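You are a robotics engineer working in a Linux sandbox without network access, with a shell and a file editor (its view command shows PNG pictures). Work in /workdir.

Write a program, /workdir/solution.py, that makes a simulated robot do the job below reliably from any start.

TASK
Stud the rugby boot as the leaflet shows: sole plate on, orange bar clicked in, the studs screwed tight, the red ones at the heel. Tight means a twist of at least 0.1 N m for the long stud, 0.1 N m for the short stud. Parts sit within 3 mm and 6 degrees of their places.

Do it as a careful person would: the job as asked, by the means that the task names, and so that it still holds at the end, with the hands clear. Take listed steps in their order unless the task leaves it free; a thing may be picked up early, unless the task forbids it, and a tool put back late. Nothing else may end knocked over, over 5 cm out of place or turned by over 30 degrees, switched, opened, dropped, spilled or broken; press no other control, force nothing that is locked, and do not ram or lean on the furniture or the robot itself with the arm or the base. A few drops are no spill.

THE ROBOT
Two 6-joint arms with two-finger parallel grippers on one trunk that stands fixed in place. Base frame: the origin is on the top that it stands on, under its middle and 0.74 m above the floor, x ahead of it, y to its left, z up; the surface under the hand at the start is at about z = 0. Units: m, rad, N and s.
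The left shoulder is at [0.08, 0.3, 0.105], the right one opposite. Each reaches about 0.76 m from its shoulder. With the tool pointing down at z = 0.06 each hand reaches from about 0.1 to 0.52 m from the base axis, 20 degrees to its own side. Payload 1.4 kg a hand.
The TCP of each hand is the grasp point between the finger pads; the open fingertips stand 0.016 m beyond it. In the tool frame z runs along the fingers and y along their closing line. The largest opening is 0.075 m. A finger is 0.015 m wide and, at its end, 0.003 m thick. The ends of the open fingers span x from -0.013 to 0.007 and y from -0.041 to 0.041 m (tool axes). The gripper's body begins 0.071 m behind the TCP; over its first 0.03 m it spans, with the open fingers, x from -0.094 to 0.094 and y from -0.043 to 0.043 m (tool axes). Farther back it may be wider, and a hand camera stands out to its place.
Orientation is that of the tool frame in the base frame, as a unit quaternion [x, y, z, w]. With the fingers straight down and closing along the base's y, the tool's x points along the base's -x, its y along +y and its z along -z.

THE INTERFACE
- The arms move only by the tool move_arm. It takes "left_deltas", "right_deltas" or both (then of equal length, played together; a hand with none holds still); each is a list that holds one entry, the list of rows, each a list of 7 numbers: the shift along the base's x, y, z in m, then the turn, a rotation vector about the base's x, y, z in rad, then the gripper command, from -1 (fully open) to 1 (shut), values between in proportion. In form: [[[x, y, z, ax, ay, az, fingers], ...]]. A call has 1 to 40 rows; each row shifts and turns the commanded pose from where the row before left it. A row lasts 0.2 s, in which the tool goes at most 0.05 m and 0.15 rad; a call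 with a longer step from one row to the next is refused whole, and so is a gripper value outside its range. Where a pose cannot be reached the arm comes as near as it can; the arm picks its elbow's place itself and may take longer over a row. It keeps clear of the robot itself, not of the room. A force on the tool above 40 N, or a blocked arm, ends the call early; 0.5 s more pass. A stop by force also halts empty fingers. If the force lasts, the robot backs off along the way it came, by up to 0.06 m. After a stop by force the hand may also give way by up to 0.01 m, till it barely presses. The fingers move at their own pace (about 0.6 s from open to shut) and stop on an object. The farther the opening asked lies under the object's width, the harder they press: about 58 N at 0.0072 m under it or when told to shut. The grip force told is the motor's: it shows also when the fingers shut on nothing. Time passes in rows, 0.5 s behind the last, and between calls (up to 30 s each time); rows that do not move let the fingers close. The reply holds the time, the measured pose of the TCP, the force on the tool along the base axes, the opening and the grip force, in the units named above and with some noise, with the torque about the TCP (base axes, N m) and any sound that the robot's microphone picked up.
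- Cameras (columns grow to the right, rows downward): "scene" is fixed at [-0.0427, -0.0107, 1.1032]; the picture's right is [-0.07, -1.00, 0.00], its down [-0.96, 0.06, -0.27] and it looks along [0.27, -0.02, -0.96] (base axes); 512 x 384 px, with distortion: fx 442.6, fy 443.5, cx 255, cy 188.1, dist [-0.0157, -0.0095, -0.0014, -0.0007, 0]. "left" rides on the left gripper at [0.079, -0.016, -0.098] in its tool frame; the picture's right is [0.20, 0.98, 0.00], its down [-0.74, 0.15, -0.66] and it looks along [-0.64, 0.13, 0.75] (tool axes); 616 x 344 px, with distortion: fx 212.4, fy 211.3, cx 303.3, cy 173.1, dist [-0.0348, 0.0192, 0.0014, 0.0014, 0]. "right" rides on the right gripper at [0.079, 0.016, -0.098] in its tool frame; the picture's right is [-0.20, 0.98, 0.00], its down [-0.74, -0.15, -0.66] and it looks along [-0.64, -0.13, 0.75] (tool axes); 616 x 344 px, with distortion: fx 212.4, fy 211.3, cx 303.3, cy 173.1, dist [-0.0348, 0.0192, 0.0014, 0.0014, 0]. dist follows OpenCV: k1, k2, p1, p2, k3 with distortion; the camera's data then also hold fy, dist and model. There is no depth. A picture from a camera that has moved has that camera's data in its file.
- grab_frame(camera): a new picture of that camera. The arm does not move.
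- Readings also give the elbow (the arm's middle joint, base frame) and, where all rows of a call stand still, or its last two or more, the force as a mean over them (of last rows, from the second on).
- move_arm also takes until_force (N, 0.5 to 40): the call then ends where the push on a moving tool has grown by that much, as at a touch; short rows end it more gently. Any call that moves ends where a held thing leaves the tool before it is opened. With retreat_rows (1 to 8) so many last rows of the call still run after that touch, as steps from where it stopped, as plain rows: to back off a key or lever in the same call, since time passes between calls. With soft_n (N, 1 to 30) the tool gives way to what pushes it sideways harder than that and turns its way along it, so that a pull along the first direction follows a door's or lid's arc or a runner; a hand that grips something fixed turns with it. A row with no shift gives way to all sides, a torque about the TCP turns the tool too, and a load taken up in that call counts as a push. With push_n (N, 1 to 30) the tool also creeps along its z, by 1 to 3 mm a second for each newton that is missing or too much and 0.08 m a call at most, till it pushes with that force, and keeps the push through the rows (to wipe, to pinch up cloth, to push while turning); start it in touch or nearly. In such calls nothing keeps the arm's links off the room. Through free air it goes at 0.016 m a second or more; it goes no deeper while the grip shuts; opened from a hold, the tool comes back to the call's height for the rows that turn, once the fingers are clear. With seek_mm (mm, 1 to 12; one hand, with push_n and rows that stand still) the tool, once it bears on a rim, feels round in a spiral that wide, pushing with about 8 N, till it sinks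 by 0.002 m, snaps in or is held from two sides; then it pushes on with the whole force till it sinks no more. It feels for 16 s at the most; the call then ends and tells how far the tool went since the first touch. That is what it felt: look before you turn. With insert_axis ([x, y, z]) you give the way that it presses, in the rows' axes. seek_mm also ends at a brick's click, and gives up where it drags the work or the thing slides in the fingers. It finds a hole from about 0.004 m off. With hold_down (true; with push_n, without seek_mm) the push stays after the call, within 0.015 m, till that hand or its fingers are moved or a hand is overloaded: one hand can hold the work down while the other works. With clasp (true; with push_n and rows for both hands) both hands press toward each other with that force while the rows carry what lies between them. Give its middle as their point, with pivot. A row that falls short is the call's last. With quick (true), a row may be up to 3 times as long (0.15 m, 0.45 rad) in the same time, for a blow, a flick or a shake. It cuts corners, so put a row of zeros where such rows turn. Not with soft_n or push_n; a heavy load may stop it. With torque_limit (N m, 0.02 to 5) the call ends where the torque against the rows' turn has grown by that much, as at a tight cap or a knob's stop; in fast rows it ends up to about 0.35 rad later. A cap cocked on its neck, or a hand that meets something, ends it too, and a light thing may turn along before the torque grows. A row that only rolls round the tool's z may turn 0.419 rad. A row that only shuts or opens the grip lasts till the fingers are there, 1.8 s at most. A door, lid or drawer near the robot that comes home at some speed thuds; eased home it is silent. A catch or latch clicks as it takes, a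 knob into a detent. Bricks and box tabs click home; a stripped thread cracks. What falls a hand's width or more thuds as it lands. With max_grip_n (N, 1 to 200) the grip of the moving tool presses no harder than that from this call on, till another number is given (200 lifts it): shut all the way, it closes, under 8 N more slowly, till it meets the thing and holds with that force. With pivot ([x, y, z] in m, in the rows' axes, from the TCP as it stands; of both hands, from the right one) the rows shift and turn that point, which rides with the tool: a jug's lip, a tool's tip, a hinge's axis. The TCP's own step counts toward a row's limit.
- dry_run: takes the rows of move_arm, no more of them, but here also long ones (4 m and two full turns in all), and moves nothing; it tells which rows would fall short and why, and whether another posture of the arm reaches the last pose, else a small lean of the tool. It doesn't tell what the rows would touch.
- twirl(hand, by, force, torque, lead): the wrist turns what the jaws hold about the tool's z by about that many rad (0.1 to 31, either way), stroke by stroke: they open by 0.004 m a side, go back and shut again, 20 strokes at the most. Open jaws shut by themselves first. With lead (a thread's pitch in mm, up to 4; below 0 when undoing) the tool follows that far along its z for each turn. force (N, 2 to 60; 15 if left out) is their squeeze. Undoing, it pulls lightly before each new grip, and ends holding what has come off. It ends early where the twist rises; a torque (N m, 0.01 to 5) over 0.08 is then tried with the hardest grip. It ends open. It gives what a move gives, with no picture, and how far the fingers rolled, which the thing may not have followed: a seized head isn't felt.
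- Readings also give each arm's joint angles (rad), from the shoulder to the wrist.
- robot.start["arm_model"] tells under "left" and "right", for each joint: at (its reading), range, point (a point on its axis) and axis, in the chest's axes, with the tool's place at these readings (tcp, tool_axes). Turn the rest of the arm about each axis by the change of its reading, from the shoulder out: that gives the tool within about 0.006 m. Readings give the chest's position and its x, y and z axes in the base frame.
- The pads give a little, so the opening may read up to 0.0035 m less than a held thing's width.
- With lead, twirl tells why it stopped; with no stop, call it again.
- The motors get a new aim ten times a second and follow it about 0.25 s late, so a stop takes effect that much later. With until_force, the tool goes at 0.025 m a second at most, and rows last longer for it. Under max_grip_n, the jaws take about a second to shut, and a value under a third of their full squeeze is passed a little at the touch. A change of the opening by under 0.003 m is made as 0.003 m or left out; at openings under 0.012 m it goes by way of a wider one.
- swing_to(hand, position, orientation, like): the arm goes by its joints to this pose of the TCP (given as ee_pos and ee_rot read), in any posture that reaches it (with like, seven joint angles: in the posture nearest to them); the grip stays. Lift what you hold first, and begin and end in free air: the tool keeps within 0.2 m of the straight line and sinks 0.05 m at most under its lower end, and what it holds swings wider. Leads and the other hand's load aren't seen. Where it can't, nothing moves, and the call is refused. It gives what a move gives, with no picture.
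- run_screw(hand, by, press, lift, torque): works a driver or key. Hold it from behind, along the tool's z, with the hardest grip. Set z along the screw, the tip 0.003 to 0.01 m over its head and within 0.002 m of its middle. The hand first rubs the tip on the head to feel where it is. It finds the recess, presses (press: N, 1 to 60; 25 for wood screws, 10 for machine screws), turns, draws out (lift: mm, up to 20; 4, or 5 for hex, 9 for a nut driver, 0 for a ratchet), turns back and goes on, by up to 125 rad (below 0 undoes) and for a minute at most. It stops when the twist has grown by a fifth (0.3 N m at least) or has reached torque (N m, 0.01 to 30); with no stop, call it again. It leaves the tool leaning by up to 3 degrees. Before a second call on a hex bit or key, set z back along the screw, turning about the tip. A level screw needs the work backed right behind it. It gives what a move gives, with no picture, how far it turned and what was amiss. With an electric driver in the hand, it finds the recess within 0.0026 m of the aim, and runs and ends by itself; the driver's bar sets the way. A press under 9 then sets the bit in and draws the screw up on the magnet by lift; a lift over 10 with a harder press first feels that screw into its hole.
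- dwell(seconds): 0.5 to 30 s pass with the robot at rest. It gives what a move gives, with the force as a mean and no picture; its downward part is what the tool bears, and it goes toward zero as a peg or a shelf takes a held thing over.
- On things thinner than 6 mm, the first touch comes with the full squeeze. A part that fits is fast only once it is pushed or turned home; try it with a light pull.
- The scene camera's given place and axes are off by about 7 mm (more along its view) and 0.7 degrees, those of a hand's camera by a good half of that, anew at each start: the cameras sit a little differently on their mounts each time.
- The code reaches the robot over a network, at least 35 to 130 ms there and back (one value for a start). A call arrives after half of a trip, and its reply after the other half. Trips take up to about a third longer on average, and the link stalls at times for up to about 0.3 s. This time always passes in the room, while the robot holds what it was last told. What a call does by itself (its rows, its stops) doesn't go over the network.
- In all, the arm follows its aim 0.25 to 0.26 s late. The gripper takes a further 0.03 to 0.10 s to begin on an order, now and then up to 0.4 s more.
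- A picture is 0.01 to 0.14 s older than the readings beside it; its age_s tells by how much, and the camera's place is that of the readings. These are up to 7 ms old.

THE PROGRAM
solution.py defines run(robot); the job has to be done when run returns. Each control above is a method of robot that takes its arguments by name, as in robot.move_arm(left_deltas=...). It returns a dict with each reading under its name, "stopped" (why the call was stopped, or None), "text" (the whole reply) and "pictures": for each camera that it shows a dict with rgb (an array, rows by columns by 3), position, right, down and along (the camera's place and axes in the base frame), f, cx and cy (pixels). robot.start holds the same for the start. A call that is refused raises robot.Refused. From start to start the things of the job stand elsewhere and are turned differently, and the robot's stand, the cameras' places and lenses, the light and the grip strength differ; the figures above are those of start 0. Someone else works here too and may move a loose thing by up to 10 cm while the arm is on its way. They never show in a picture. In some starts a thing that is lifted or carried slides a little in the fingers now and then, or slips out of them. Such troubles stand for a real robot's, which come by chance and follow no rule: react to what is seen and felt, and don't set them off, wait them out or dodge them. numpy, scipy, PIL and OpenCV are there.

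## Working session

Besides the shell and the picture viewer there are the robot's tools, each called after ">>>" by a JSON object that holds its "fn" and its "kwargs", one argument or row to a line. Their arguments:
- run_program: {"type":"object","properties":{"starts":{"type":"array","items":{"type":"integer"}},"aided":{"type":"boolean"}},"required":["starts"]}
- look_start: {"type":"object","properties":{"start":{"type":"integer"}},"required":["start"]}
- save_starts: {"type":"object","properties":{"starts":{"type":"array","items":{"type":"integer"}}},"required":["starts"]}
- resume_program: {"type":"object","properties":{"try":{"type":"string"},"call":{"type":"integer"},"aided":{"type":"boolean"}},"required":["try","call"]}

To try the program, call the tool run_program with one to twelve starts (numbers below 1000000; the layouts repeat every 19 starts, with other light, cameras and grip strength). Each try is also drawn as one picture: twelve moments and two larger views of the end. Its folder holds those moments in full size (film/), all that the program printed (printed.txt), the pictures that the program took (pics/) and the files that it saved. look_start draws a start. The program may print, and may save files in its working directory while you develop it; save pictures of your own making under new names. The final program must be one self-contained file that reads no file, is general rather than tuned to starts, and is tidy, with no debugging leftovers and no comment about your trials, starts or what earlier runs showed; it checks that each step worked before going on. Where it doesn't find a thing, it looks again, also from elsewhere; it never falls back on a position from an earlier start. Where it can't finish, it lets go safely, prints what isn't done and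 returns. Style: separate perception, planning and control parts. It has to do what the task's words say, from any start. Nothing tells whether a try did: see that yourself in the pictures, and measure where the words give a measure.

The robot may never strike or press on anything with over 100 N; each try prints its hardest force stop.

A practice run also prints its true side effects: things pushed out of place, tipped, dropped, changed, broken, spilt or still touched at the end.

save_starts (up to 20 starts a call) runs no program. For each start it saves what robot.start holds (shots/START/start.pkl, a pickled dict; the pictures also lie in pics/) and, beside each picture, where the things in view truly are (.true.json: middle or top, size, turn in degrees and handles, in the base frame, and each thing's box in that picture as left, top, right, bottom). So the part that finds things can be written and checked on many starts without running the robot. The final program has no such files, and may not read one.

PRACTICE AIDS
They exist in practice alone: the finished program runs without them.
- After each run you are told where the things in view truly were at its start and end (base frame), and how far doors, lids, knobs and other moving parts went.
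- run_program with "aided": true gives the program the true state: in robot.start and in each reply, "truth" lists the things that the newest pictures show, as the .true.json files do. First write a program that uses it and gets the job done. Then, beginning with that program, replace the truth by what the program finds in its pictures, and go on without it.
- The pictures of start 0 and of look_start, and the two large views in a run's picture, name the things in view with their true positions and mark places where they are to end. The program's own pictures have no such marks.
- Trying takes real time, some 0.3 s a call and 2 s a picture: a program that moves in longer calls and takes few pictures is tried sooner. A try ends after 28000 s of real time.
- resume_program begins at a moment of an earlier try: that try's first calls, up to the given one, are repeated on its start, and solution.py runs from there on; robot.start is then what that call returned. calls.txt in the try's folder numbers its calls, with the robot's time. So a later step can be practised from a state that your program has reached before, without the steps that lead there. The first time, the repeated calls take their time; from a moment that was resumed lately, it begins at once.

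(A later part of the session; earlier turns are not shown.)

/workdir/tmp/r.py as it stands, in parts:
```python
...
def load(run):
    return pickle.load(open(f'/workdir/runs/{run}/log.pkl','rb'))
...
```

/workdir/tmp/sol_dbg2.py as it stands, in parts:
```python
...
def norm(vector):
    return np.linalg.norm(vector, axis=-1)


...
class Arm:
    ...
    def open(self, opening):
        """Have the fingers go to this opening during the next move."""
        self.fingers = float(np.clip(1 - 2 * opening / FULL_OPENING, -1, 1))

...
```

>>> {"fn": "run_program", "kwargs": {
  "starts": [214,218,220,221,223,224,226,227,229,230,231,232],
  "aided": true
}}

```text
start 214: the program ran to its end; ended at 586 s after 279 calls; force stops 0; side effects: none; picture: runs/062_start214/film.png
truly, at the start (base frame, m): sole plate middle [0.411, 0.406, 0.015], turned -26.0 degrees; torsion bar middle [0.279, 0.244, 0.007], turned -178.0 degrees; long stud middle [0.343, -0.141, 0.009], turned 94.0 degrees; long stud middle [0.13, -0.232, 0.009], turned 115.0 degrees; short stud middle [0.206, -0.162, 0.02], turned -116.0 degrees; short stud middle [0.183, -0.208, 0.02], turned -116.0 degrees; short stud middle [0.394, -0.296, 0.009], turned 180.0 degrees; short stud middle [0.439, -0.31, 0.009], turned 39.0 degrees; sole plate rest middle [0.413, 0.41, 0.006], turned -26.0 degrees; stud holder middle [0.207, -0.22, 0.008], turned -116.0 degrees; leaflet middle [0.555, -0.02, 0.133], turned -101.0 degrees
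truly, at the end (base frame, m): sole plate middle [0.317, 0.05, 0.14], turned -90.0 degrees; torsion bar middle [0.319, 0.087, 0.145], turned -89.0 degrees; long stud middle [0.465, 0.155, 0.009], turned -21.0 degrees; long stud middle [0.133, -0.24, 0.009], turned 114.0 degrees; short stud middle [0.21, -0.164, 0.02], turned -113.0 degrees; short stud middle [0.394, -0.296, 0.009], turned 180.0 degrees; short stud middle [0.439, -0.31, 0.009], turned 39.0 degrees; sole plate rest middle [0.413, 0.409, 0.006], turned -26.0 degrees; stud holder middle [0.215, -0.222, 0.008], turned -113.0 degrees
Stopped: the arm does not reach there. Not done: screw a red stud tight in hole 1; screw a red stud tight in hole 2; screw a grey stud tight in hole 3; screw a grey stud tight in hole 4; screw a grey stud tight in hole 5; screw a grey stud tight in hole 6

start 218: the program ran to its end; ended at 1261 s after 565 calls; force stops 0; side effects: none; picture: runs/062_start218/film.png
truly, at the start (base frame, m): sole plate middle [0.291, 0.404, 0.015], turned -7.0 degrees; torsion bar middle [0.319, 0.226, 0.007], turned 96.0 degrees; long stud middle [0.541, -0.187, 0.009], turned -54.0 degrees; long stud middle [0.205, -0.254, 0.009], turned 99.0 degrees; short stud middle [0.227, -0.069, 0.009], turned -124.0 degrees; short stud middle [0.293, -0.23, 0.02], turned -90.0 degrees; short stud middle [0.347, -0.23, 0.02], turned -90.0 degrees; short stud middle [0.452, -0.301, 0.009], turned 2.0 degrees; stud holder middle [0.32, -0.23, 0.008], turned -90.0 degrees; sole plate rest middle [0.291, 0.407, 0.006], turned -7.0 degrees; leaflet middle [0.728, 0.129, 0.133], turned -92.0 degrees
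truly, at the end (base frame, m): sole plate middle [0.367, 0.05, 0.14], turned -90.0 degrees; torsion bar middle [0.369, 0.087, 0.145], turned 91.0 degrees; long stud middle [0.391, 0.155, 0.154], turned -89.0 degrees; long stud middle [0.348, 0.155, 0.154], turned -60.0 degrees; short stud middle [0.433, 0.02, 0.012], turned -149.0 degrees; short stud middle [0.388, -0.047, 0.152], turned -80.0 degrees; short stud middle [0.337, 0.013, 0.152], turned 111.0 degrees; short stud middle [0.397, 0.013, 0.152], turned 82.0 degrees; sole plate rest middle [0.291, 0.407, 0.006], turned -7.0 degrees; stud holder middle [0.32, -0.23, 0.008], turned -90.0 degrees
Stopped: there is no way to grip the grey stud. Not done: screw a grey stud tight in hole 6

start 220: the program ran to its end; ended at 1345 s after 662 calls; force stops 0; side effects: none; picture: runs/062_start220/film.png
truly, at the start (base frame, m): sole plate middle [0.256, 0.443, 0.015], turned -21.0 degrees; torsion bar middle [0.294, 0.235, 0.007], turned -121.0 degrees; long stud middle [0.42, -0.092, 0.009], turned 114.0 degrees; long stud middle [0.364, -0.164, 0.009], turned 84.0 degrees; short stud middle [0.233, -0.088, 0.02], turned -124.0 degrees; short stud middle [0.204, -0.131, 0.02], turned -124.0 degrees; short stud middle [0.537, -0.064, 0.009], turned -59.0 degrees; short stud middle [0.473, -0.236, 0.009], turned 115.0 degrees; sole plate rest middle [0.257, 0.446, 0.006], turned -21.0 degrees; stud holder middle [0.226, -0.146, 0.008], turned -124.0 degrees; leaflet middle [0.708, -0.008, 0.133], turned -82.0 degrees
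truly, at the end (base frame, m): sole plate middle [0.366, 0.1, 0.14], turned -90.0 degrees; torsion bar middle [0.369, 0.137, 0.145], turned -90.0 degrees; long stud middle [0.391, 0.205, 0.154], turned -79.0 degrees; long stud middle [0.348, 0.205, 0.154], turned 161.0 degrees; short stud middle [0.388, 0.003, 0.152], turned 41.0 degrees; short stud middle [0.338, 0.003, 0.152], turned -49.0 degrees; short stud middle [0.397, 0.063, 0.152], turned -89.0 degrees; short stud middle [0.337, 0.063, 0.152], turned -99.0 degrees; sole plate rest middle [0.257, 0.446, 0.006], turned -21.0 degrees; stud holder middle [0.226, -0.146, 0.008], turned -124.0 degrees
The boot is studded.

start 221: the program ran to its end; ended at 1724 s after 832 calls; force stops 0; side effects: none; picture: runs/062_start221/film.png
truly, at the start (base frame, m): sole plate middle [0.278, 0.281, 0.015], turned -20.0 degrees; torsion bar middle [0.291, 0.002, 0.007], turned 143.0 degrees; long stud middle [0.467, -0.267, 0.009], turned -88.0 degrees; long stud middle [0.306, -0.369, 0.009], turned 95.0 degrees; short stud middle [0.215, -0.154, 0.02], turned -73.0 degrees; short stud middle [0.363, -0.25, 0.009], turned 166.0 degrees; short stud middle [0.41, -0.28, 0.009], turned 134.0 degrees; short stud middle [0.465, -0.311, 0.009], turned 135.0 degrees; sole plate rest middle [0.279, 0.284, 0.006], turned -20.0 degrees; stud holder middle [0.256, -0.196, 0.008], turned -73.0 degrees; leaflet middle [0.656, -0.077, 0.133], turned -98.0 degrees
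truly, at the end (base frame, m): sole plate middle [0.367, 0.0, 0.14], turned -90.0 degrees; torsion bar middle [0.369, 0.037, 0.145], turned 90.0 degrees; long stud middle [0.348, 0.105, 0.154], turned -70.0 degrees; long stud middle [0.391, 0.105, 0.154], turned -10.0 degrees; short stud middle [0.337, -0.037, 0.152], turned -18.0 degrees; short stud middle [0.397, -0.037, 0.152], turned -20.0 degrees; short stud middle [0.388, -0.097, 0.152], turned -30.0 degrees; sole plate rest middle [0.279, 0.284, 0.006], turned -20.0 degrees; stud holder middle [0.256, -0.196, 0.008], turned -73.0 degrees
Stopped: there is no way to grip the grey stud. Not done: screw a grey stud tight in hole 6

start 223: the program ran to its end; ended at 1653 s after 717 calls; force stops 0; side effects: none; picture: runs/062_start223/film.png
truly, at the start (base frame, m): sole plate middle [0.408, 0.268, 0.015], turned 23.0 degrees; torsion bar middle [0.15, 0.08, 0.007], turned -60.0 degrees; long stud middle [0.463, -0.284, 0.009], turned -174.0 degrees; long stud middle [0.289, -0.428, 0.022], turned -81.0 degrees; short stud middle [0.238, -0.238, 0.009], turned -180.0 degrees; short stud middle [0.281, -0.376, 0.02], turned -81.0 degrees; short stud middle [0.399, -0.355, 0.009], turned 7.0 degrees; short stud middle [0.506, -0.363, 0.009], turned -31.0 degrees; sole plate rest middle [0.407, 0.271, 0.006], turned 23.0 degrees; stud holder middle [0.307, -0.373, 0.008], turned -81.0 degrees; leaflet middle [0.666, -0.163, 0.133], turned -88.0 degrees
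truly, at the end (base frame, m): sole plate middle [0.367, -0.1, 0.14], turned -90.0 degrees; torsion bar middle [0.369, -0.063, 0.145], turned -90.0 degrees; long stud middle [0.391, 0.005, 0.154], turned 41.0 degrees; long stud middle [0.348, 0.005, 0.154], turned 101.0 degrees; short stud middle [0.397, -0.137, 0.152], turned 141.0 degrees; short stud middle [0.388, -0.197, 0.152], turned 70.0 degrees; short stud middle [0.337, -0.137, 0.152], turned 31.0 degrees; stud holder middle [0.307, -0.373, 0.008], turned -81.0 degrees; sole plate rest middle [0.407, 0.272, 0.006], turned 24.0 degrees
Stopped: there is no way to grip the grey stud. Not done: screw a grey stud tight in hole 6

start 224: the program ran to its end; ended at 1654 s after 814 calls; force stops 1, the hardest at 40 N; side effects: none; picture: runs/062_start224/film.png
truly, at the start (base frame, m): sole plate middle [0.464, 0.459, 0.015], turned -4.0 degrees; torsion bar middle [0.221, 0.155, 0.007], turned 23.0 degrees; long stud middle [0.438, -0.046, 0.009], turned -55.0 degrees; long stud middle [0.186, -0.234, 0.009], turned -147.0 degrees; short stud middle [0.352, -0.077, 0.009], turned 123.0 degrees; short stud middle [0.3, -0.104, 0.009], turned 105.0 degrees; short stud middle [0.327, -0.212, 0.02], turned -74.0 degrees; short stud middle [0.341, -0.262, 0.02], turned -74.0 degrees; stud holder middle [0.301, -0.22, 0.008], turned -74.0 degrees; sole plate rest middle [0.464, 0.463, 0.006], turned -4.0 degrees; leaflet middle [0.718, 0.034, 0.133], turned -86.0 degrees
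truly, at the end (base frame, m): sole plate middle [0.367, 0.1, 0.14], turned -90.0 degrees; torsion bar middle [0.369, 0.137, 0.145], turned -89.0 degrees; long stud middle [0.391, 0.205, 0.154], turned -69.0 degrees; long stud middle [0.348, 0.205, 0.154], turned -139.0 degrees; short stud middle [0.388, 0.003, 0.152], turned 21.0 degrees; short stud middle [0.337, 0.063, 0.152], turned -99.0 degrees; short stud middle [0.397, 0.063, 0.152], turned 32.0 degrees; short stud middle [0.338, 0.003, 0.152], turned -130.0 degrees; stud holder middle [0.3, -0.22, 0.008], turned -75.0 degrees; sole plate rest middle [0.464, 0.463, 0.006], turned -4.0 degrees
The boot is studded.

start 226: the program ran to its end; ended at 1917 s after 888 calls; force stops 0; side effects: none; picture: runs/062_start226/film.png
truly, at the start (base frame, m): sole plate middle [0.264, 0.414, 0.015], turned 14.0 degrees; torsion bar middle [0.076, 0.125, 0.007], turned -89.0 degrees; long stud middle [0.405, -0.099, 0.009], turned 89.0 degrees; long stud middle [0.13, -0.255, 0.009], turned -43.0 degrees; short stud middle [0.209, -0.097, 0.009], turned 50.0 degrees; short stud middle [0.309, -0.136, 0.009], turned -7.0 degrees; short stud middle [0.303, -0.272, 0.02], turned -90.0 degrees; short stud middle [0.303, -0.324, 0.02], turned -90.0 degrees; stud holder middle [0.275, -0.272, 0.008], turned -90.0 degrees; sole plate rest middle [0.263, 0.417, 0.006], turned 14.0 degrees; leaflet middle [0.604, 0.053, 0.133], turned -83.0 degrees
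truly, at the end (base frame, m): sole plate middle [0.316, 0.05, 0.14], turned -90.0 degrees; torsion bar middle [0.319, 0.087, 0.145], turned -90.0 degrees; long stud middle [0.341, 0.155, 0.154], turned -29.0 degrees; long stud middle [0.298, 0.155, 0.154], turned -60.0 degrees; short stud middle [0.288, -0.047, 0.152], turned -80.0 degrees; short stud middle [0.347, 0.013, 0.152], turned -20.0 degrees; short stud middle [0.338, -0.047, 0.152], turned -20.0 degrees; short stud middle [0.287, 0.013, 0.152], turned 110.0 degrees; sole plate rest middle [0.263, 0.417, 0.006], turned 14.0 degrees; stud holder middle [0.275, -0.272, 0.008], turned -90.0 degrees
The boot is studded.

start 227: the program ran to its end; ended at 1478 s after 672 calls; force stops 0; side effects: none; picture: runs/062_start227/film.png
truly, at the start (base frame, m): sole plate middle [0.409, 0.369, 0.015], turned 5.0 degrees; torsion bar middle [0.33, 0.194, 0.007], turned -168.0 degrees; long stud middle [0.473, -0.185, 0.009], turned 47.0 degrees; long stud middle [0.339, -0.424, 0.009], turned 53.0 degrees; short stud middle [0.293, -0.228, 0.02], turned -90.0 degrees; short stud middle [0.089, -0.13, 0.009], turned -49.0 degrees; short stud middle [0.448, -0.316, 0.009], turned 58.0 degrees; short stud middle [0.44, -0.256, 0.009], turned -156.0 degrees; sole plate rest middle [0.409, 0.372, 0.006], turned 5.0 degrees; stud holder middle [0.32, -0.28, 0.008], turned -90.0 degrees; leaflet middle [0.644, -0.059, 0.133], turned -101.0 degrees
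truly, at the end (base frame, m): sole plate middle [0.367, 0.0, 0.14], turned -90.0 degrees; torsion bar middle [0.369, 0.037, 0.145], turned -90.0 degrees; long stud middle [0.391, 0.105, 0.154], turned -89.0 degrees; long stud middle [0.348, 0.105, 0.154], turned 82.0 degrees; short stud middle [0.388, -0.097, 0.152], turned 91.0 degrees; short stud middle [0.337, -0.037, 0.152], turned 101.0 degrees; short stud middle [0.446, -0.048, 0.012], turned -149.0 degrees; short stud middle [0.397, -0.037, 0.152], turned 90.0 degrees; stud holder middle [0.319, -0.281, 0.008], turned -90.0 degrees; sole plate rest middle [0.409, 0.372, 0.006], turned 5.0 degrees
Stopped: there is no way to grip the grey stud. Not done: screw a grey stud tight in hole 6

start 229: the program ran to its end; ended at 2087 s after 869 calls; force stops 0; side effects: none; picture: runs/062_start229/film.png
truly, at the start (base frame, m): sole plate middle [0.278, 0.266, 0.015], turned -19.0 degrees; torsion bar middle [0.206, 0.14, 0.007], turned 169.0 degrees; long stud middle [0.354, -0.204, 0.022], turned -77.0 degrees; long stud middle [0.179, -0.407, 0.009], turned -18.0 degrees; short stud middle [0.114, -0.123, 0.009], turned 41.0 degrees; short stud middle [0.199, -0.309, 0.009], turned 114.0 degrees; short stud middle [0.365, -0.255, 0.02], turned -77.0 degrees; short stud middle [0.397, -0.384, 0.009], turned -26.0 degrees; stud holder middle [0.339, -0.261, 0.008], turned -77.0 degrees; sole plate rest middle [0.279, 0.269, 0.006], turned -19.0 degrees; leaflet middle [0.631, 0.027, 0.133], turned -78.0 degrees
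truly, at the end (base frame, m): sole plate middle [0.367, 0.0, 0.14], turned -90.0 degrees; torsion bar middle [0.369, 0.037, 0.145], turned 90.0 degrees; long stud middle [0.348, 0.105, 0.154], turned -9.0 degrees; long stud middle [0.391, 0.105, 0.154], turned -70.0 degrees; short stud middle [0.388, -0.097, 0.152], turned -90.0 degrees; short stud middle [0.338, -0.097, 0.152], turned -90.0 degrees; short stud middle [0.397, -0.037, 0.152], turned -29.0 degrees; short stud middle [0.337, -0.037, 0.152], turned 160.0 degrees; stud holder middle [0.34, -0.261, 0.008], turned -77.0 degrees; sole plate rest middle [0.279, 0.269, 0.006], turned -19.0 degrees
The boot is studded.

start 230: the program ran to its end; ended at 1481 s after 651 calls; force stops 0; side effects: none; picture: runs/062_start230/film.png
truly, at the start (base frame, m): sole plate middle [0.735, -0.157, 0.015], turned -112.0 degrees; torsion bar middle [0.491, 0.121, 0.007], turned -107.0 degrees; long stud middle [0.287, -0.16, 0.009], turned 162.0 degrees; long stud middle [0.071, 0.113, 0.009], turned 52.0 degrees; short stud middle [0.265, 0.177, 0.009], turned 69.0 degrees; short stud middle [0.197, 0.115, 0.02], turned -153.0 degrees; short stud middle [0.225, -0.153, 0.009], turned -15.0 degrees; leaflet middle [0.383, -0.396, 0.133], turned -179.0 degrees; stud holder middle [0.209, 0.091, 0.008], turned -153.0 degrees; sole plate rest middle [0.738, -0.158, 0.006], turned -112.0 degrees
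truly, at the end (base frame, m): sole plate middle [0.4, -0.066, 0.14], turned 180.0 degrees; torsion bar middle [0.437, -0.069, 0.145], turned 0.0 degrees; long stud middle [0.505, -0.092, 0.154], turned -30.0 degrees; long stud middle [0.505, -0.049, 0.154], turned -150.0 degrees; short stud middle [0.363, -0.037, 0.152], turned 11.0 degrees; short stud middle [0.303, -0.088, 0.152], turned -80.0 degrees; short stud middle [0.363, -0.097, 0.152], turned 31.0 degrees; short stud middle [0.344, -0.143, 0.012], turned -179.0 degrees; leaflet middle [0.383, -0.396, 0.133], turned -179.0 degrees
Stopped: there is no way to grip the grey stud. Not done: screw a grey stud tight in hole 6

start 231: the program ran to its end; ended at 1964 s after 891 calls; force stops 0; side effects: none; picture: runs/062_start231/film.png
truly, at the start (base frame, m): sole plate middle [0.325, 0.363, 0.015], turned -4.0 degrees; torsion bar middle [0.275, 0.244, 0.007], turned 114.0 degrees; long stud middle [0.41, -0.227, 0.022], turned -98.0 degrees; long stud middle [0.223, -0.198, 0.009], turned 78.0 degrees; short stud middle [0.117, 0.033, 0.009], turned -153.0 degrees; short stud middle [0.224, -0.136, 0.009], turned -124.0 degrees; short stud middle [0.402, -0.279, 0.02], turned -98.0 degrees; short stud middle [0.394, -0.33, 0.02], turned -98.0 degrees; stud holder middle [0.375, -0.275, 0.008], turned -98.0 degrees; sole plate rest middle [0.325, 0.366, 0.006], turned -4.0 degrees; leaflet middle [0.674, 0.044, 0.133], turned -93.0 degrees
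truly, at the end (base frame, m): sole plate middle [0.366, 0.05, 0.14], turned -90.0 degrees; torsion bar middle [0.369, 0.087, 0.145], turned 91.0 degrees; long stud middle [0.348, 0.155, 0.154], turned -80.0 degrees; long stud middle [0.391, 0.155, 0.154], turned -19.0 degrees; short stud middle [0.337, 0.013, 0.152], turned -100.0 degrees; short stud middle [0.397, 0.013, 0.152], turned 50.0 degrees; short stud middle [0.388, -0.047, 0.152], turned 99.0 degrees; sole plate rest middle [0.325, 0.366, 0.006], turned -4.0 degrees; stud holder middle [0.373, -0.275, 0.008], turned -99.0 degrees
Stopped: no grey stud is in sight. Not done: screw a grey stud tight in hole 6

start 232: the program ran to its end; ended at 1750 s after 780 calls; force stops 0; side effects: none; picture: runs/062_start232/film.png
truly, at the start (base frame, m): sole plate middle [0.294, 0.353, 0.015], turned 16.0 degrees; torsion bar middle [0.201, 0.112, 0.007], turned 24.0 degrees; long stud middle [0.347, -0.228, 0.022], turned -90.0 degrees; long stud middle [0.41, -0.414, 0.009], turned 54.0 degrees; short stud middle [0.25, -0.149, 0.009], turned 37.0 degrees; short stud middle [0.14, -0.212, 0.009], turned 21.0 degrees; short stud middle [0.456, -0.229, 0.009], turned 16.0 degrees; short stud middle [0.459, -0.348, 0.009], turned -174.0 degrees; stud holder middle [0.32, -0.28, 0.008], turned -90.0 degrees; sole plate rest middle [0.293, 0.357, 0.006], turned 16.0 degrees; leaflet middle [0.619, -0.067, 0.133], turned -82.0 degrees
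truly, at the end (base frame, m): sole plate middle [0.366, 0.0, 0.14], turned -90.0 degrees; torsion bar middle [0.369, 0.037, 0.145], turned -90.0 degrees; long stud middle [0.391, 0.105, 0.154], turned 31.0 degrees; long stud middle [0.348, 0.105, 0.154], turned 91.0 degrees; short stud middle [0.397, -0.037, 0.152], turned 100.0 degrees; short stud middle [0.442, -0.025, 0.012], turned -150.0 degrees; short stud middle [0.337, -0.037, 0.152], turned -79.0 degrees; short stud middle [0.388, -0.097, 0.152], turned -29.0 degrees; sole plate rest middle [0.293, 0.357, 0.006], turned 16.0 degrees; stud holder middle [0.319, -0.28, 0.008], turned -90.0 degrees
Stopped: there is no way to grip the grey stud. Not done: screw a grey stud tight in hole 6
```

```bash
cd /workdir; cat > tmp/tr.py <<'E'
import pickle,sys,glob,re,numpy as np
# timeline of events with the true loose studs
for f in sorted(glob.glob(f'/workdir/runs/{sys.argv[1]}*/log.pkl')):
    L=pickle.load(open(f,'rb')); out=[]; on=False
    for k,e in L:
        if k=='play' and e['stopped'] and 'force' in str(e['stopped']): out.append('<<FORCE %s %d>>'%(e['tag'],e['clock']))
        if k!='note': continue
        t,a=e['tag'],e['a']
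        if t=='plate off': on=True
        if not on: continue
        s=None
        if t=='trouble': s='!'+{'(dr':'DROP','no ':a[0][:12],'the':a[0][4:22],'BUG':a[0]}.get(a[0][:3],a[0][:22])+'@%d'%e['clock']*(a[0][:3]!='(dr')
        elif t=='stray': s=f"s{a[1]*100:.0f}"
        elif t=='overview': s='ov'
        elif t=='not there': s='nt'+('^' if a[1][2]>0.1 else '')
        elif t=='plan':
            p=a[0]; ts=[x for x in e['truth'] if x['name'] in(p['kind']+' stud','torsion '+p['kind'])]
            x=min(ts,key=lambda x:np.linalg.norm(np.array(x['centre'])-p['middle'])) if ts else None
            if p['middle'][2]>0.1: s=f"P^(t{x and x['tilt']} e{x and 1e3*np.linalg.norm((np.array(x['centre'])-p['middle'])[:2]) or 0:.0f})"+('' if a[1] else 'none')
            else: s='P'+('' if a[1] else 'none')
        elif t in('started','bar done'): s='OK|'
        elif t=='in hand': s='h'
        if s: out.append(s)
    print(f.split('/')[-2][4:],' '.join(out),'\n')
E
python tmp/tr.py 062; python tmp/ep.py 062 62; python tmp/ep6.py 62
```

```text
start214 P h P nt ov P P h !DROP s53 s56 P^(t0 e2) s0 s0 s0 P h OK| P P h !DROP s0 s0 s0 P !arm does not reach@481 P !arm does not reach@518 P !fingers missed the@551 P !arm does not reach@574 

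start218 P h P h !DROP s45 s46 P^(t0 e9) s0 s0 s0 P h OK| P P P h OK| P h OK| P nt P h !DROP s25 s20 P^(t0 e10) s5 s5 s6 P h OK| P h OK| P h OK| ov P P h !DROP s3 s3 s5 ov Pnone !e is no way to gri@1086 nt ov Pnone !e is no way to gri@1160 P Pnone !e is no way to gri@1199 Pnone !e is no way to gri@1243 

start220 P h P P h !DROP s44 s47 P^(t0 e3) s0 s0 s0 P h OK| P P h OK| P P h !DROP s0 s0 s0 ov P h OK| P P h !DROP s24 s26 P^(t0 e9) s6 s5 s3 P h OK| P h !DROP s25 s24 P^(t0 e5) s2 s1 s7 P h OK| P h OK| P h !DROP s20 s19 P^(t0 e8) s4 s1 s3 P h OK| 

start221 P !it slipped from the fi@116 ov P P h P P h OK| P h OK| P P h OK| P P h !DROP s38 s33 P^(t106 e4) s2 s3 s4 P P h OK| P nt P nt P h OK| ov P h !DROP s29 s30 P^(t0 e2) s4 s1 s9 nt P h h h !stud's thread does@1271 nt ov P P h OK| P P h !DROP s7 s2 s5 ov P Pnone !e is no way to gri@1626 Pnone !e is no way to gri@1670 Pnone !e is no way to gri@1690 Pnone !e is no way to gri@1710 

start223 P h P h OK| P P h !DROP s0 s29 s33 P^(t0 e5) s0 s0 s0 P h OK| P h OK| P P P h !DROP s24 s19 P^(t0 e7) s10 s4 s4 P h OK| P P h !DROP s16 s24 P^(t0 e3) s2 s5 s4 P h OK| P h !DROP s25 s25 P^(t0 e4) s4 s4 s4 nt P h OK| ov P h !DROP s3 s7 s5 ov Pnone !e is no way to gri@1276 nt ov Pnone !e is no way to gri@1384 nt ov Pnone !e is no way to gri@1492 P nt ov Pnone !e is no way to gri@1615 

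start224 P h P h !DROP s51 s51 P^(t0 e4) s0 s0 s0 P h OK| P P P h !DROP s0 s0 s0 P h OK| ov P P h h OK| P h h OK| P P h !DROP s29 s26 P^(t0 e10) s10 s2 s5 P h OK| P P h !DROP s29 s28 P^(t0 e6) s7 s2 s5 P h OK| P h !DROP s25 s46 P^(t0 e15) !it slipped from the fi@1321 s33 s35 P^(t0 e5) <<FORCE gripped 1360>> !stopped in row 17 (lef@1360 s37 s41 P^(t106 e4) s5 s4 s9 P h h h OK| 

start226 P P !it slipped from the fi@155 ov P h P P h !DROP s33 s65 P^(t5 e4) s0 s0 s0 P h OK| P P h !DROP s49 s33 P^(t0 e9) s0 s0 s0 P h OK| P !arm does not reach@689 nt P !arm does not reach@729 P P h OK| P P h !DROP s26 s20 P^(t0 e4) s3 s3 s3 P h OK| P P h !DROP s39 s38 P^(t45 e10) !it slipped from the fi@1219 s4 s2 s2 P h OK| P h OK| ov P P h !DROP s1 s1 s5 ov P nt ov P !fingers missed the@1722 nt ov P P h OK| 

start227 P h P P h !DROP s44 s45 P^(t0 e7) s0 s0 s0 P h OK| P P h OK| P h !DROP s0 s23 s26 P^(t101 e5) s0 s0 s0 P h OK| P P h !DROP s26 s25 P^(t1 e6) s2 s3 s2 P h OK| P P h !DROP s30 s24 P^(t0 e9) s10 s3 s4 P h OK| P h OK| P P h !DROP s2 s3 s7 ov P Pnone !e is no way to gri@1283 P Pnone !e is no way to gri@1335 P Pnone !e is no way to gri@1386 P Pnone !e is no way to gri@1439 

start229 P P h P h OK| P h OK| P h OK| P h OK| P h !DROP s19 s23 P^(t0 e10) s5 s3 s9 P P h OK| P h !DROP s29 s38 P^(t0 e8) s3 s2 s5 P h h OK| P P P h !DROP s4 s1 s4 ov nt P P P P nt ov nt P P P nt ov P nt ov nt !grey stud could no@1438 nt ov P P nt ov nt P P P P P nt ov P !grey stud could no@1800 nt ov nt P P P P P h OK| 

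start230 P P h P P h OK| P P h OK| P P h OK| P P h !DROP s20 s21 P^(t1 e10) s6 s15 s3 P h OK| P h !DROP s28 s30 P^(t0 e7) !fingers missed the@842 s43 s44 P^(t106 e6) s3 s3 s4 P h h OK| P h OK| P P h !DROP s9 s4 s5 ov Pnone !e is no way to gri@1312 Pnone !e is no way to gri@1355 Pnone !e is no way to gri@1399 Pnone !e is no way to gri@1443 

start231 P h P h !DROP s55 s55 P^(t22 e8) s0 s0 s0 P h OK| P P h !DROP s0 s42 s33 P^(t1 e9) s0 s0 s0 P h OK| P P h OK| P P h !DROP s20 s19 P^(t0 e5) s2 s1 s6 nt P h OK| P P h !DROP s28 s26 P^(t0 e8) s3 s1 s3 P h OK| P h OK| ov nt P h !DROP s4 s1 s6 ov ov s3 s2 s6 !no grey stud@1497 ov ov s3 s1 s5 !no grey stud@1649 ov ov s3 s1 s5 !no grey stud@1793 ov ov s6 s2 s1 !no grey stud@1954 

start232 P h P h OK| P h !DROP s0 s0 s0 P h OK| ov P h OK| P P h !DROP s20 s18 P^(t0 e7) s2 s6 s2 P h h OK| P P h !DROP s4 s6 s4 P P h OK| P nt ov P P h !DROP s22 s18 P^(t0 e11) s2 s5 s13 P P h OK| P h !DROP s2 s6 s10 ov nt Pnone !e is no way to gri@1425 nt ov nt P Pnone !e is no way to gri@1532 nt ov nt Pnone !e is no way to gri@1643 nt ov nt Pnone !e is no way to gri@1732 

111
('end', 'flat', False) {'started': 3} [ 1.5  0.1 14.8  2. ] [0.4 0.1 0.4 0. ]
('end', 'flat', True) {'started': 32, 'again': 3} [ 2.1  0.1 14.6  2.8] [0.9 0.3 1.2 1.7]
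('lying', 'corner', True) {'started': 21, 'again': 4} [ 2.5  0.  11.   2.6] [0.9 0.1 0.7 1.6]
('lying', 'flat', False) {'again': 2, "the stud's thread do": 1, 'started': 3} [ 4.   0.5 12.2  6.7] [1.6 0.4 1.3 4.5]
caught 59 2.7@2.9 2.7@3.3 2.7@5.3 2.8@2.7 2.9@2.5 2.9@3.7 2.9@4.5 2.9@5.2 3.1@4.4 3.2@3.7 3.4@2.6 3.7@2.5
false 0 
free 9 17.6@3.5 18.5@3.2 19.0@5.2 19.5@6.0 23.6@5.2 23.8@3.0 24.7@3.6 26.8@3.4 27.8@3.3
```

```bash
cd /workdir; cat > tmp/seg.py <<'E'
import pickle,sys,numpy as np
np.set_printoptions(precision=3,suppress=True,linewidth=200)
L=pickle.load(open(f'/workdir/runs/{sys.argv[1]}/log.pkl','rb')); a,b=float(sys.argv[2]),float(sys.argv[3])
for k,e in L:
    if k=='start' or not a<=e['clock']<=b: continue
    if k=='play': print('  %.0f play'%e['clock'],e['hand'][0],'n',len(e['aims']),'q',e['q'],'tcp',e['tool'][:3,3],'op %.1f F %.0f'%(e['opening']*1e3,np.linalg.norm(e['force'])),(e['stopped'] or '')[:40],e['text'][:int(sys.argv[4]) if len(sys.argv)>4 else 60])
    elif k=='note':
        x=e['a']
        if e['tag']=='plan':
            p,m=x; print('%.0f plan'%e['clock'],p['kind'],p['middle'],'tilt %.0f'%np.degrees(np.arccos(np.clip(p['T'][2,2],-1,1))),'score %.0f'%p['score'],m and (m['hand'],round(m['merit'],2),m['final'],m['take'][:3,2]),[(t['centre'],t['tilt']) for t in e['truth'] if np.linalg.norm(np.array(t['centre'])-p['middle'])<0.03])
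        elif e['tag'] in('trouble','floor','gripped','not there','pulled'): print('%.0f'%e['clock'],e['tag'],x)
E
python tmp/seg.py 062_start214 455 580 260
```

```text
  458 play l n 16 q [ 0.692 -0.515  1.498  1.307  0.01   0.   ] tcp [0.226 0.433 0.325] op 75.0 F 3  
  462 play r n 14 q [ 0.44  -0.342  2.363  1.229  0.044 -0.424] tcp [ 0.152 -0.23   0.064] op 75.0 F 4  
462 plan long [ 0.132 -0.231  0.008] tilt 100 score 40 ('left', np.float64(0.05), False, array([ 0.21 , -0.323, -0.923])) [([0.13, -0.232, 0.009], 104)]
  468 play r n 14 q [-0.716 -0.506  1.479  1.31  -0.     0.009] tcp [ 0.222 -0.443  0.332] op 75.0 F 6  
  470 play l n 0 q [ 0.691 -0.515  1.496  1.306  0.016 -0.002] tcp [0.225 0.434 0.326] op 39.9 F 1  
  479 play l n 37 q [-1.419  0.787  0.969  0.983  0.159  1.272] tcp [ 0.133 -0.234  0.067] op 39.9 F 12  
  481 play l n 3 q [-1.418  0.785  1.035  0.922  0.159  1.274] tcp [ 0.133 -0.233  0.05 ] op 39.9 F 1 the arm does not reach there 
481 trouble ['the arm does not reach there']
  482 play l n 0 q [-1.419  0.785  1.035  0.927  0.159  1.274] tcp [ 0.132 -0.232  0.05 ] op 51.9 F 2  
  484 play l n 4 q [-1.414  0.788  0.869  1.089  0.159  1.267] tcp [ 0.132 -0.23   0.091] op 51.9 F 12  
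  493 play l n 37 q [ 0.691 -0.503  1.506  1.299  0.002  0.007] tcp [0.231 0.434 0.322] op 51.9 F 5  
  497 play r n 14 q [ 0.421 -0.354  2.374  1.23   0.051 -0.408] tcp [ 0.151 -0.232  0.063] op 75.0 F 3  
497 plan long [ 0.132 -0.231  0.008] tilt 101 score 39 ('left', np.float64(0.02), False, array([ 0.126, -0.315, -0.941])) [([0.13, -0.232, 0.009], 104)]
  504 play r n 14 q [-0.703 -0.505  1.507  1.286  0.002 -0.002] tcp [ 0.228 -0.443  0.327] op 75.0 F 5  
  505 play l n 0 q [ 0.693 -0.504  1.508  1.3    0.     0.005] tcp [0.23  0.434 0.321] op 39.9 F 3  
  515 play l n 44 q [-1.393  0.814  0.906  1.045  0.064  1.253] tcp [ 0.131 -0.232  0.07 ] op 39.9 F 13  
  518 play l n 4 q [-1.393  0.813  1.035  0.929  0.073  1.253] tcp [ 0.132 -0.229  0.037] op 39.9 F 2 the arm does not reach there 
518 trouble ['the arm does not reach there']
  519 play l n 0 q [-1.392  0.812  1.035  0.927  0.071  1.253] tcp [ 0.132 -0.229  0.037] op 51.9 F 7  
  521 play l n 4 q [-1.387  0.813  0.899  1.079  0.071  1.251] tcp [ 0.131 -0.226  0.071] op 51.9 F 8  
  530 play l n 37 q [ 0.712 -0.503  1.499  1.311 -0.016 -0.01 ] tcp [0.227 0.436 0.322] op 51.9 F 4  
  534 play r n 14 q [ 0.424 -0.361  2.379  1.227  0.046 -0.412] tcp [ 0.151 -0.233  0.063] op 75.0 F 4  
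534 plan long [ 0.131 -0.231  0.009] tilt 106 score 40 ('right', np.float64(0.03), False, array([ 0.033, -0.294, -0.955])) [([0.13, -0.232, 0.009], 104)]
  538 play r n 0 q [ 0.424 -0.358  2.381  1.225  0.046 -0.412] tcp [ 0.15  -0.233  0.062] op 39.9 F 3  
  541 play r n 9 q [ 0.859 -0.339  2.381  1.333 -0.207 -0.756] tcp [ 0.124 -0.234  0.063] op 39.9 F 3  
  543 play r n 3 q [ 0.866 -0.295  2.492  1.175 -0.211 -0.759] tcp [ 0.124 -0.234  0.03 ] op 39.9 F 3  
  544 play r n 1 q [ 0.864 -0.288  2.467  1.157 -0.211 -0.759] tcp [ 0.131 -0.226  0.031] op 39.9 F 3  
  545 play r n 1 q [ 0.864 -0.271  2.468  1.159 -0.211 -0.74 ] tcp [ 0.13  -0.228  0.03 ] op 39.9 F 3  
  546 play r n 3 q [ 0.88  -0.291  2.512  1.141 -0.213 -0.764] tcp [ 0.124 -0.233  0.023] op 39.9 F 3  
  549 play r n 0 q [ 0.88  -0.298  2.515  1.178 -0.199 -0.764] tcp [ 0.116 -0.238  0.026] op 0.0 F 0 stopped in row 1 (right hand): the held  stopped in row 1 (right hand): the held thing left the tool; the commanded pose is now the measured one
549 gripped [0.0]
  550 play r n 0 q [ 0.88  -0.298  2.515  1.178 -0.199 -0.764] tcp [ 0.116 -0.238  0.026] op 39.9 F 2  
  551 play r n 4 q [ 0.874 -0.361  2.396  1.353 -0.2   -0.759] tcp [ 0.116 -0.238  0.064] op 39.9 F 4  
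551 trouble ['the fingers missed the red stud']
  552 play r n 0 q [ 0.874 -0.361  2.396  1.358 -0.201 -0.761] tcp [ 0.116 -0.239  0.064] op 51.9 F 3  
  553 play r n 5 q [ 0.874 -0.365  2.368  1.388 -0.201 -0.759] tcp [ 0.116 -0.238  0.071] op 51.9 F 4 the arm does not reach there right hand out of reach, approached as far as the arm can: row 2 (row 2: the arm would meet the robot's body; short by 0.007 m and 0.0 rad)
  556 play r n 11 q [ 0.346 -0.166  2.301  1.264  0.087 -0.33 ] tcp [ 0.159 -0.234  0.061] op 75.0 F 3  
556 plan long [ 0.134 -0.24   0.008] tilt 100 score 33 ('left', np.float64(0.02), False, array([ 0.219, -0.317, -0.923])) [([0.133, -0.24, 0.009], 90)]
  564 play r n 17 q [-0.721 -0.498  1.475  1.312  0.005  0.012] tcp [ 0.222 -0.444  0.332] op 75.0 F 5  
  565 play l n 0 q [ 0.714 -0.503  1.503  1.311 -0.016 -0.01 ] tcp [0.227 0.436 0.321] op 32.1 F 1  
  575 play l n 39 q [-1.43   0.792  0.92   1.025  0.188  1.309] tcp [ 0.132 -0.236  0.077] op 32.1 F 2 the arm does not reach there 
575 trouble ['the arm does not reach there']
  576 play l n 0 q [-1.431  0.792  0.92   1.025  0.188  1.309] tcp [ 0.131 -0.236  0.077] op 44.1 F 3  
  577 play l n 4 q [-1.426  0.825  0.688  1.22   0.188  1.307] tcp [ 0.131 -0.234  0.12 ] op 44.1 F 15  
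```

```bash
cd /workdir; python tmp/seg.py 062_start224 1285 1375 | cut -c1-230; for s in 218 221 223 227 230 232; do python tmp/seg.py 062_start$s 1000 3000 | grep "plan.*None" | head -1; done
```

```text
  1287 play r n 11 q [ 0.836  0.211  1.253  1.101  0.042 -0.024] tcp [ 0.328 -0.002  0.216] op 16.1 F 11  
  1289 play r n 3 q [ 0.834  0.205  1.381  1.007  0.033 -0.017] tcp [ 0.33  -0.003  0.185] op 16.1 F 9  
  1290 play r n 0 q [ 0.833  0.204  1.381  1.004  0.033 -0.017] tcp [ 0.33  -0.002  0.185] op 30.0 F 10  
1290 trouble ['(dropped on purpose)']
  1291 play r n 0 q [ 0.834  0.204  1.381  1.004  0.032 -0.017] tcp [ 0.33  -0.002  0.185] op 42.0 F 7  
  1293 play r n 5 q [ 0.833  0.252  1.145  1.178  0.033 -0.014] tcp [ 0.33  -0.001  0.229] op 42.0 F 9  
  1298 play r n 21 q [-0.702 -0.517  1.501  1.302 -0.002  0.016] tcp [ 0.217 -0.435  0.32 ] op 42.0 F 4  
  1304 play l n 22 q [-0.51   0.39   1.103  1.415 -0.595 -1.189] tcp [0.373 0.055 0.192] op 75.0 F 11  
  1307 play l n 10 q [-0.73   0.38   1.047  1.351 -0.299 -0.642] tcp [0.34  0.013 0.203] op 75.0 F 4  
1307 plan short [ 0.336 -0.012  0.15 ] tilt 90 score 12 ('left', np.float64(0.44), False, array([ 0.12 , -0.405, -0.906])) [([0.338, 0.003, 0.153], 0)]
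  1312 play l n 0 q [-0.73   0.375  1.045  1.346 -0.295 -0.641] tcp [0.341 0.012 0.205] op 32.5 F 4  
  1314 play l n 3 q [-0.787  0.409  1.021  1.306 -0.231 -0.476] tcp [ 0.336 -0.009  0.2  ] op 32.5 F 5  
  1316 play l n 3 q [-0.788  0.36   1.215  1.171 -0.231 -0.471] tcp [ 0.334 -0.007  0.169] op 32.5 F 11  
  1317 play l n 2 q [-0.789  0.344  1.279  1.115 -0.227 -0.473] tcp [ 0.335 -0.007  0.159] op 32.5 F 11  
  1318 play l n 0 q [-0.789  0.342  1.281  1.107 -0.218 -0.476] tcp [ 0.337 -0.007  0.16 ] op 15.8 F 10  
1318 gripped [0.0158]
  1321 play l n 6 q [-0.782  0.421  1.047  1.287 -0.224 -0.48 ] tcp [ 0.339 -0.01   0.189] op 0.0 F 1 it slipped from the fingers stopped in row 7 (left hand): the held thing left the tool; 
1321 trouble ['it slipped from the fingers']
  1322 play l n 0 q [-0.782  0.421  1.047  1.287 -0.224 -0.48 ] tcp [ 0.339 -0.01   0.189] op 28.1 F 2  
  1324 play l n 5 q [-0.776  0.527  0.712  1.506 -0.223 -0.482] tcp [ 0.342 -0.01   0.228] op 28.1 F 13  
  1329 play l n 21 q [ 0.704 -0.515  1.504  1.299  0.004 -0.002] tcp [0.217 0.438 0.325] op 28.1 F 4  
  1334 play l n 20 q [-0.792  0.391  1.052  1.379  0.279  0.717] tcp [0.349 0.026 0.197] op 74.8 F 13  
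  1337 play l n 6 q [-0.889  0.42   0.963  1.471  0.307  0.82 ] tcp [0.321 0.002 0.206] op 74.8 F 13  
1337 plan short [0.333 0.    0.15 ] tilt 90 score 11 ('left', np.float64(0.44), False, array([ 0.495, -0.072, -0.866])) [([0.338, 0.003, 0.153], 0)]
  1342 play l n 0 q [-0.89   0.42   0.963  1.471  0.307  0.822] tcp [0.321 0.002 0.206] op 32.4 F 6  
  1344 play l n 4 q [-0.888  0.328  1.155  1.26   0.319  0.66 ] tcp [0.331 0.    0.197] op 32.4 F 6  
  1346 play l n 3 q [-0.897  0.284  1.33   1.121  0.326  0.663] tcp [ 0.329 -0.     0.169] op 32.4 F 10  
  1347 play l n 1 q [-0.895  0.279  1.339  1.114  0.326  0.66 ] tcp [0.329 0.    0.169] op 32.4 F 8  
  1348 play l n 1 q [-0.894  0.278  1.341  1.115  0.326  0.658] tcp [0.329 0.001 0.169] op 32.4 F 10  
  1349 play l n 2 q [-0.89   0.269  1.382  1.079  0.323  0.658] tcp [0.329 0.001 0.161] op 32.4 F 10  
  1350 play l n 0 q [-0.89   0.258  1.398  1.07   0.323  0.658] tcp [0.328 0.003 0.161] op 18.1 F 4  
1350 gripped [0.0181]
  1352 play l n 6 q [-0.882  0.349  1.251  1.206  0.302  0.654] tcp [0.329 0.002 0.163] op 18.1 F 22  
  1357 play l n 15 q [-1.018 -0.099  2.037  0.351  0.479  0.316] tcp [0.314 0.003 0.149] op 16.2 F 23  
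  1361 play l n 14 q [-1.033 -0.126  2.093  0.258  0.56   0.335] tcp [0.319 0.005 0.155] op 16.1 F 3 stopped in row 17 (left hand): the force stopped in row 17 (left hand): the force on the tool passed 
1361 trouble ['stopped in row 17 (left hand): the force on the tool passed its limit at 40 N (the readings are from after the stop); the commanded pose is now the measured one']
  1362 play l n 2 q [-1.021 -0.113  2.053  0.314  0.541  0.34 ] tcp [0.319 0.005 0.157] op 16.1 F 12  
  1365 play l n 9 q [-0.894  0.332  1.189  1.241  0.298  0.641] tcp [ 0.325 -0.003  0.186] op 16.1 F 5  
  1366 play l n 2 q [-0.892  0.268  1.373  1.096  0.295  0.656] tcp [ 0.324 -0.     0.163] op 16.1 F 10  
  1368 play l n 3 q [-0.892  0.256  1.395  1.073  0.297  0.656] tcp [ 0.324 -0.001  0.162] op 16.1 F 10  
  1370 play l n 0 q [-0.894  0.255  1.394  1.074  0.297  0.654] tcp [ 0.324 -0.001  0.163] op 31.9 F 0  
  1371 play l n 5 q [-0.89   0.279  1.194  1.241  0.281  0.634] tcp [0.321 0.001 0.205] op 31.9 F 11  
  1372 play l n 0 q [-0.89   0.279  1.194  1.243  0.279  0.634] tcp [0.32  0.001 0.205] op 43.9 F 11  
  1374 play l n 5 q [-0.888  0.342  0.934  1.433  0.277  0.623] tcp [0.318 0.004 0.245] op 43.9 F 12  
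1086 plan short [0.42  0.028 0.009] tilt 105 score 27 None [([0.433, 0.02, 0.012], 0)]
1626 plan short [ 0.441 -0.065  0.014] tilt 0 score 28 None [([0.442, -0.065, 0.012], 0)]
1276 plan short [ 0.446 -0.16   0.014] tilt 0 score 18 None [([0.447, -0.15, 0.012], 0)]
1283 plan short [ 0.449 -0.05   0.014] tilt 0 score 31 None [([0.446, -0.048, 0.012], 0)]
1313 plan short [ 0.339 -0.144  0.014] tilt 0 score 45 None [([0.344, -0.143, 0.012], 0)]
1426 plan short [ 0.445 -0.018  0.009] tilt 90 score 32 None [([0.442, -0.025, 0.012], 0)]
```

```bash
cd /workdir; ls runs/062_start214; grep -n -i "reach" runs/062_start214/calls.txt | cut -c1-330 | head; grep -h -i -o "out of reach.*" runs/06[12]*/calls.txt runs/059*/calls.txt runs/052*/calls.txt | sed 's/[0-9.]\+/N/g' | cut -c1-170 | sort | uniq -c | sort -rn | head; python tmp/seg.py 061_start214 300 900 | grep -v " play " | head -30;  python tmp/seg.py 062_start226 660 800 | grep -v " play "; head -c 600 runs/062_start214/calls.txt
```

```text
calls.txt
film
film.png
log.pkl
pics
printed.txt
solution.py
350 plan long [ 0.132 -0.231  0.008] tilt 100 score 40 ('left', np.float64(0.05), False, array([ 0.209, -0.324, -0.923])) [([0.13, -0.232, 0.009], 104)]
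370 trouble ['the arm does not reach there']
386 plan long [ 0.131 -0.231  0.009] tilt 106 score 39 ('left', np.float64(0.03), False, array([ 0.042, -0.304, -0.952])) [([0.13, -0.232, 0.009], 104)]
411 gripped [0.0225]
418 trouble ['it slipped from the fingers']
478 plan long [ 0.09  -0.171  0.012] tilt 49 score 31 ('right', np.float64(0.37), False, array([-0.16 , -0.204, -0.966])) [([0.089, -0.17, 0.009], 100)]
492 floor [np.float64(0.0007838821647087289)]
494 gripped [0.0192]
506 plan long [ 0.186 -0.046  0.012] tilt 49 score 28 ('left', np.float64(1.26), True, array([-0.012,  0.086, -0.996])) [([0.184, -0.043, 0.009], 100)]
524 plan long [ 0.187 -0.045  0.008] tilt 100 score 52 ('left', np.float64(0.38), False, array([ 0.062, -0.336, -0.94 ])) [([0.184, -0.043, 0.009], 100)]
536 gripped [0.0183]
548 plan long [0.186 0.088 0.008] tilt 100 score 50 ('left', np.float64(0.82), True, array([ 0.155,  0.475, -0.866])) [([0.183, 0.09, 0.009], 100)]
558 floor [np.float64(0.0001475534652061808)]
559 gripped [0.0183]
585 pulled [np.float64(0.006645794379098707), np.float64(0.002)]
638 pulled [np.float64(0.015146306558140837), np.float64(0.002)]
689 pulled [np.float64(0.01615716192126726), np.float64(0.002)]
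690 trouble ["the stud's thread does not catch"]
721 plan long [0.186 0.089 0.008] tilt 100 score 57 ('left', np.float64(0.82), True, array([ 0.155,  0.475, -0.866])) [([0.184, 0.09, 0.009], 100)]
732 floor [np.float64(0.00018017896834531325)]
733 gripped [0.0183]
759 pulled [np.float64(0.008021296976858161), np.float64(0.002)]
780 pulled [np.float64(0.0030527433960577943), np.float64(0.002)]
674 plan long [ 0.137 -0.258  0.008] tilt 100 score 39 ('left', np.float64(0.19), False, array([-0.593, -0.385, -0.707])) [([0.13, -0.255, 0.009], 100)]
689 trouble ['the arm does not reach there']
706 not there ['long', array([ 0.138, -0.33 ,  0.012])]
721 plan long [ 0.137 -0.257  0.008] tilt 100 score 42 ('left', np.float64(0.17), False, array([-0.001, -0.385, -0.923])) [([0.13, -0.255, 0.009], 100)]
730 trouble ['the arm does not reach there']
738 plan long [ 0.138 -0.258  0.008] tilt 100 score 49 ('right', np.float64(0.18), False, array([-0.374,  0.198, -0.906])) [([0.13, -0.255, 0.009], 100)]
763 floor [np.float64(-0.00018463664232850827)]
764 gripped [0.0186]
779 plan long [ 0.188 -0.405  0.008] tilt 100 score 51 ('right', np.float64(0.82), True, array([ 0.296,  0.403, -0.866])) [([0.184, -0.406, 0.009], 100)]
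789 floor [np.float64(-0.001362432209670219)]
790 gripped [0.0186]
1 4.0 s move_arm
2 8.1 s move_arm
3 8.2 s grab_frame
4 11.2 s move_arm
5 11.3 s grab_frame
6 15.7 s move_arm
7 15.7 s grab_frame
8 18.4 s move_arm
9 18.4 s grab_frame
10 26.1 s move_arm
11 26.1 s grab_frame
12 31.3 s move_arm
13 34.3 s move_arm
14 34.3 s grab_frame
15 38.8 s move_arm
16 38.9 s grab_frame
17 41.5 s move_arm
18 41.5 s grab_frame
19 49.2 s move_arm
20 49.2 s grab_frame
21 54.5 s move_arm
22 63.5 s move_arm
23 63.6 s grab_frame
24 66.3 s move_arm
25 66.3 s grab_frame
26 71.5 s move_arm
27 75.7 s move_arm
28 75.7 s grab_frame
29 78.4 s move_arm
30 78.5 s grab_frame
31 82.5 s move_a
```

```bash
cd /workdir; sed -n '/^class Shape/,$p' dev/p2_calib.py; grep -n "MAST\|FOOT\|CLAMPS" dev/p*.py
```

```text
class Shape:
    """The arm as a set of balls, with its fingers at some opening and with what it carries."""

    def __init__(self, calibration, opening, load=()):
        self.calibration, self.chain, lens = calibration, calibration.chain, calibration.lens()[:3, 3]
        finger = FINGER_BALLS + (0, opening / 2, 0, 0)
        camera = [(lens[0] + 0.008, 1.1 * lens[1], lens[2] - 0.012, 0.018),
                  (0.05, 0.7 * lens[1], -0.117, 0.012), (0.02, 0.4 * lens[1], -0.12, 0.012)]
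        self.tool = np.vstack([finger, finger * (1, -1, 1, 1), camera, BODY_BALLS, np.reshape(load, (-1, 4))])
        self.radii = np.r_[self.tool[:, 3], [0.04] * 3, [0.04] * 6, [0.045] * 5]
        self.margins = np.r_[0.001 + 0.06 * norm(self.tool[:, :3] - PINCH), [0.015] * 14]

    def balls(self, q):
        points, neck, T = self.chain.frames(q + self.calibration.bend(q, 0, self.calibration.values))
        shoulder, elbow, knuckle, wrist = (points[:, k, None] for k in range(4))
        tool = self.tool[:, :3] @ T[:, :3, :3].transpose(0, 2, 1) + T[:, None, :3, 3]
        motor = wrist + np.array([0.035, 0.07])[:, None] * neck[:, None, :, 0]
        up = np.cross(knuckle - elbow, neck[:, None, :, 1]) / self.chain.fore
        share = np.linspace(0, 1, 6)[:, None]
        fore = elbow + share * (knuckle - elbow) + 0.055 * np.minimum(4 * share, 1 - share) * up
        upper = shoulder + share[1:] * (elbow - shoulder)
        return apply(twist(self.calibration.values[4]), np.concatenate([tool, motor, knuckle, fore, upper], axis=1))

    def body_distance(self, q, points):
        """How far points are from the clamps, and from this arm's foot, shoulder and upper arm."""
        base, (shoulder, elbow) = self.chain.base, self.chain.frames(q)[0][:, :2, None].transpose(1, 0, 2, 3)
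        limbs = ((base * (1, 1, 0), base, 0.048), (shoulder - 0.04 * Z, shoulder, 0.048), (shoulder, elbow, 0.05))
        distances = [clamp.distance(points) for clamp in CLAMPS]
        for a, b, radius in limbs:
            share = np.clip(((points - a) * (b - a)).sum(-1) / ((b - a) ** 2).sum(-1), 0, 1)
            distances.append(norm(points - a - share[..., None] * (b - a)) - radius)
        return np.min(distances, axis=0)

    def gaps(self, q, obstacles):
        """For each joint vector, each ball's gap to the table, the obstacles and the robot's body."""
        q, hand = np.atleast_2d(q), len(self.tool)
        balls = self.balls(q)
        gap = np.min([balls[..., 2]] + [obstacle.distance(balls) for obstacle in obstacles], axis=0)
        body = self.body_distance(q, balls[:, :hand + 3])
        near = body.min(1) < 0.07
        T = self.chain.forward(q[near])
        told = self.body_distance(q[near], self.tool[:, :3] @ T[:, :3, :3].transpose(0, 2, 1) + T[:, None, :3, 3])
        body[near, :hand] = np.minimum(body[near, :hand], told - GUARD)
        gap[:, :hand + 3] = np.minimum(gap[:, :hand + 3], body)
        return gap - self.radii

    def clearance(self, q, obstacles):
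        return self.gaps(q, obstacles).min(1)

    def ease(self, tools, obstacles, rises=(0, 0.04)):
        """How freely the arm takes these poses and those above them: not at all at 0, with room to spare at 1."""
        q = np.array([self.calibration.motors(pose(rise * Z) @ tools) for rise in rises])
        ease = np.minimum(self.chain.slack(q).min(0) / 0.1, 1.5)
        for level in q:
            hopeful = np.flatnonzero(ease > 0)
            for first in range(0, len(hopeful), 200):
                some = hopeful[first:first + 200]
                ease[some] = np.minimum(ease[some], (self.gaps(level[some], obstacles) / self.margins).min(1))
        return ease
dev/p2_calib.py:22:MAST = Box(pose(), (-0.1, -0.045, 0), (0.04, 0.045, 1.2))
dev/p2_calib.py:23:FOOT = [Box(flat_pose(0, 0, yaw), (-0.051, -0.021, 0), (0.051, 0.021, 0.045)) for yaw in np.arange(4) * np.pi / 4]
dev/p2_calib.py:24:CLAMPS = [Box(pose((0.06, y, 0)), (-x, -0.108, 0), (x, 0.108, z)) for y in (-0.3, 0.3)
dev/p2_calib.py:212:        distances = [clamp.distance(points) for clamp in CLAMPS]
dev/p7_scene.py:24:        self.fixtures = {"robot": [MAST, *FOOT, *CLAMPS], "rest": [], "board": [], "fittings": []}
```

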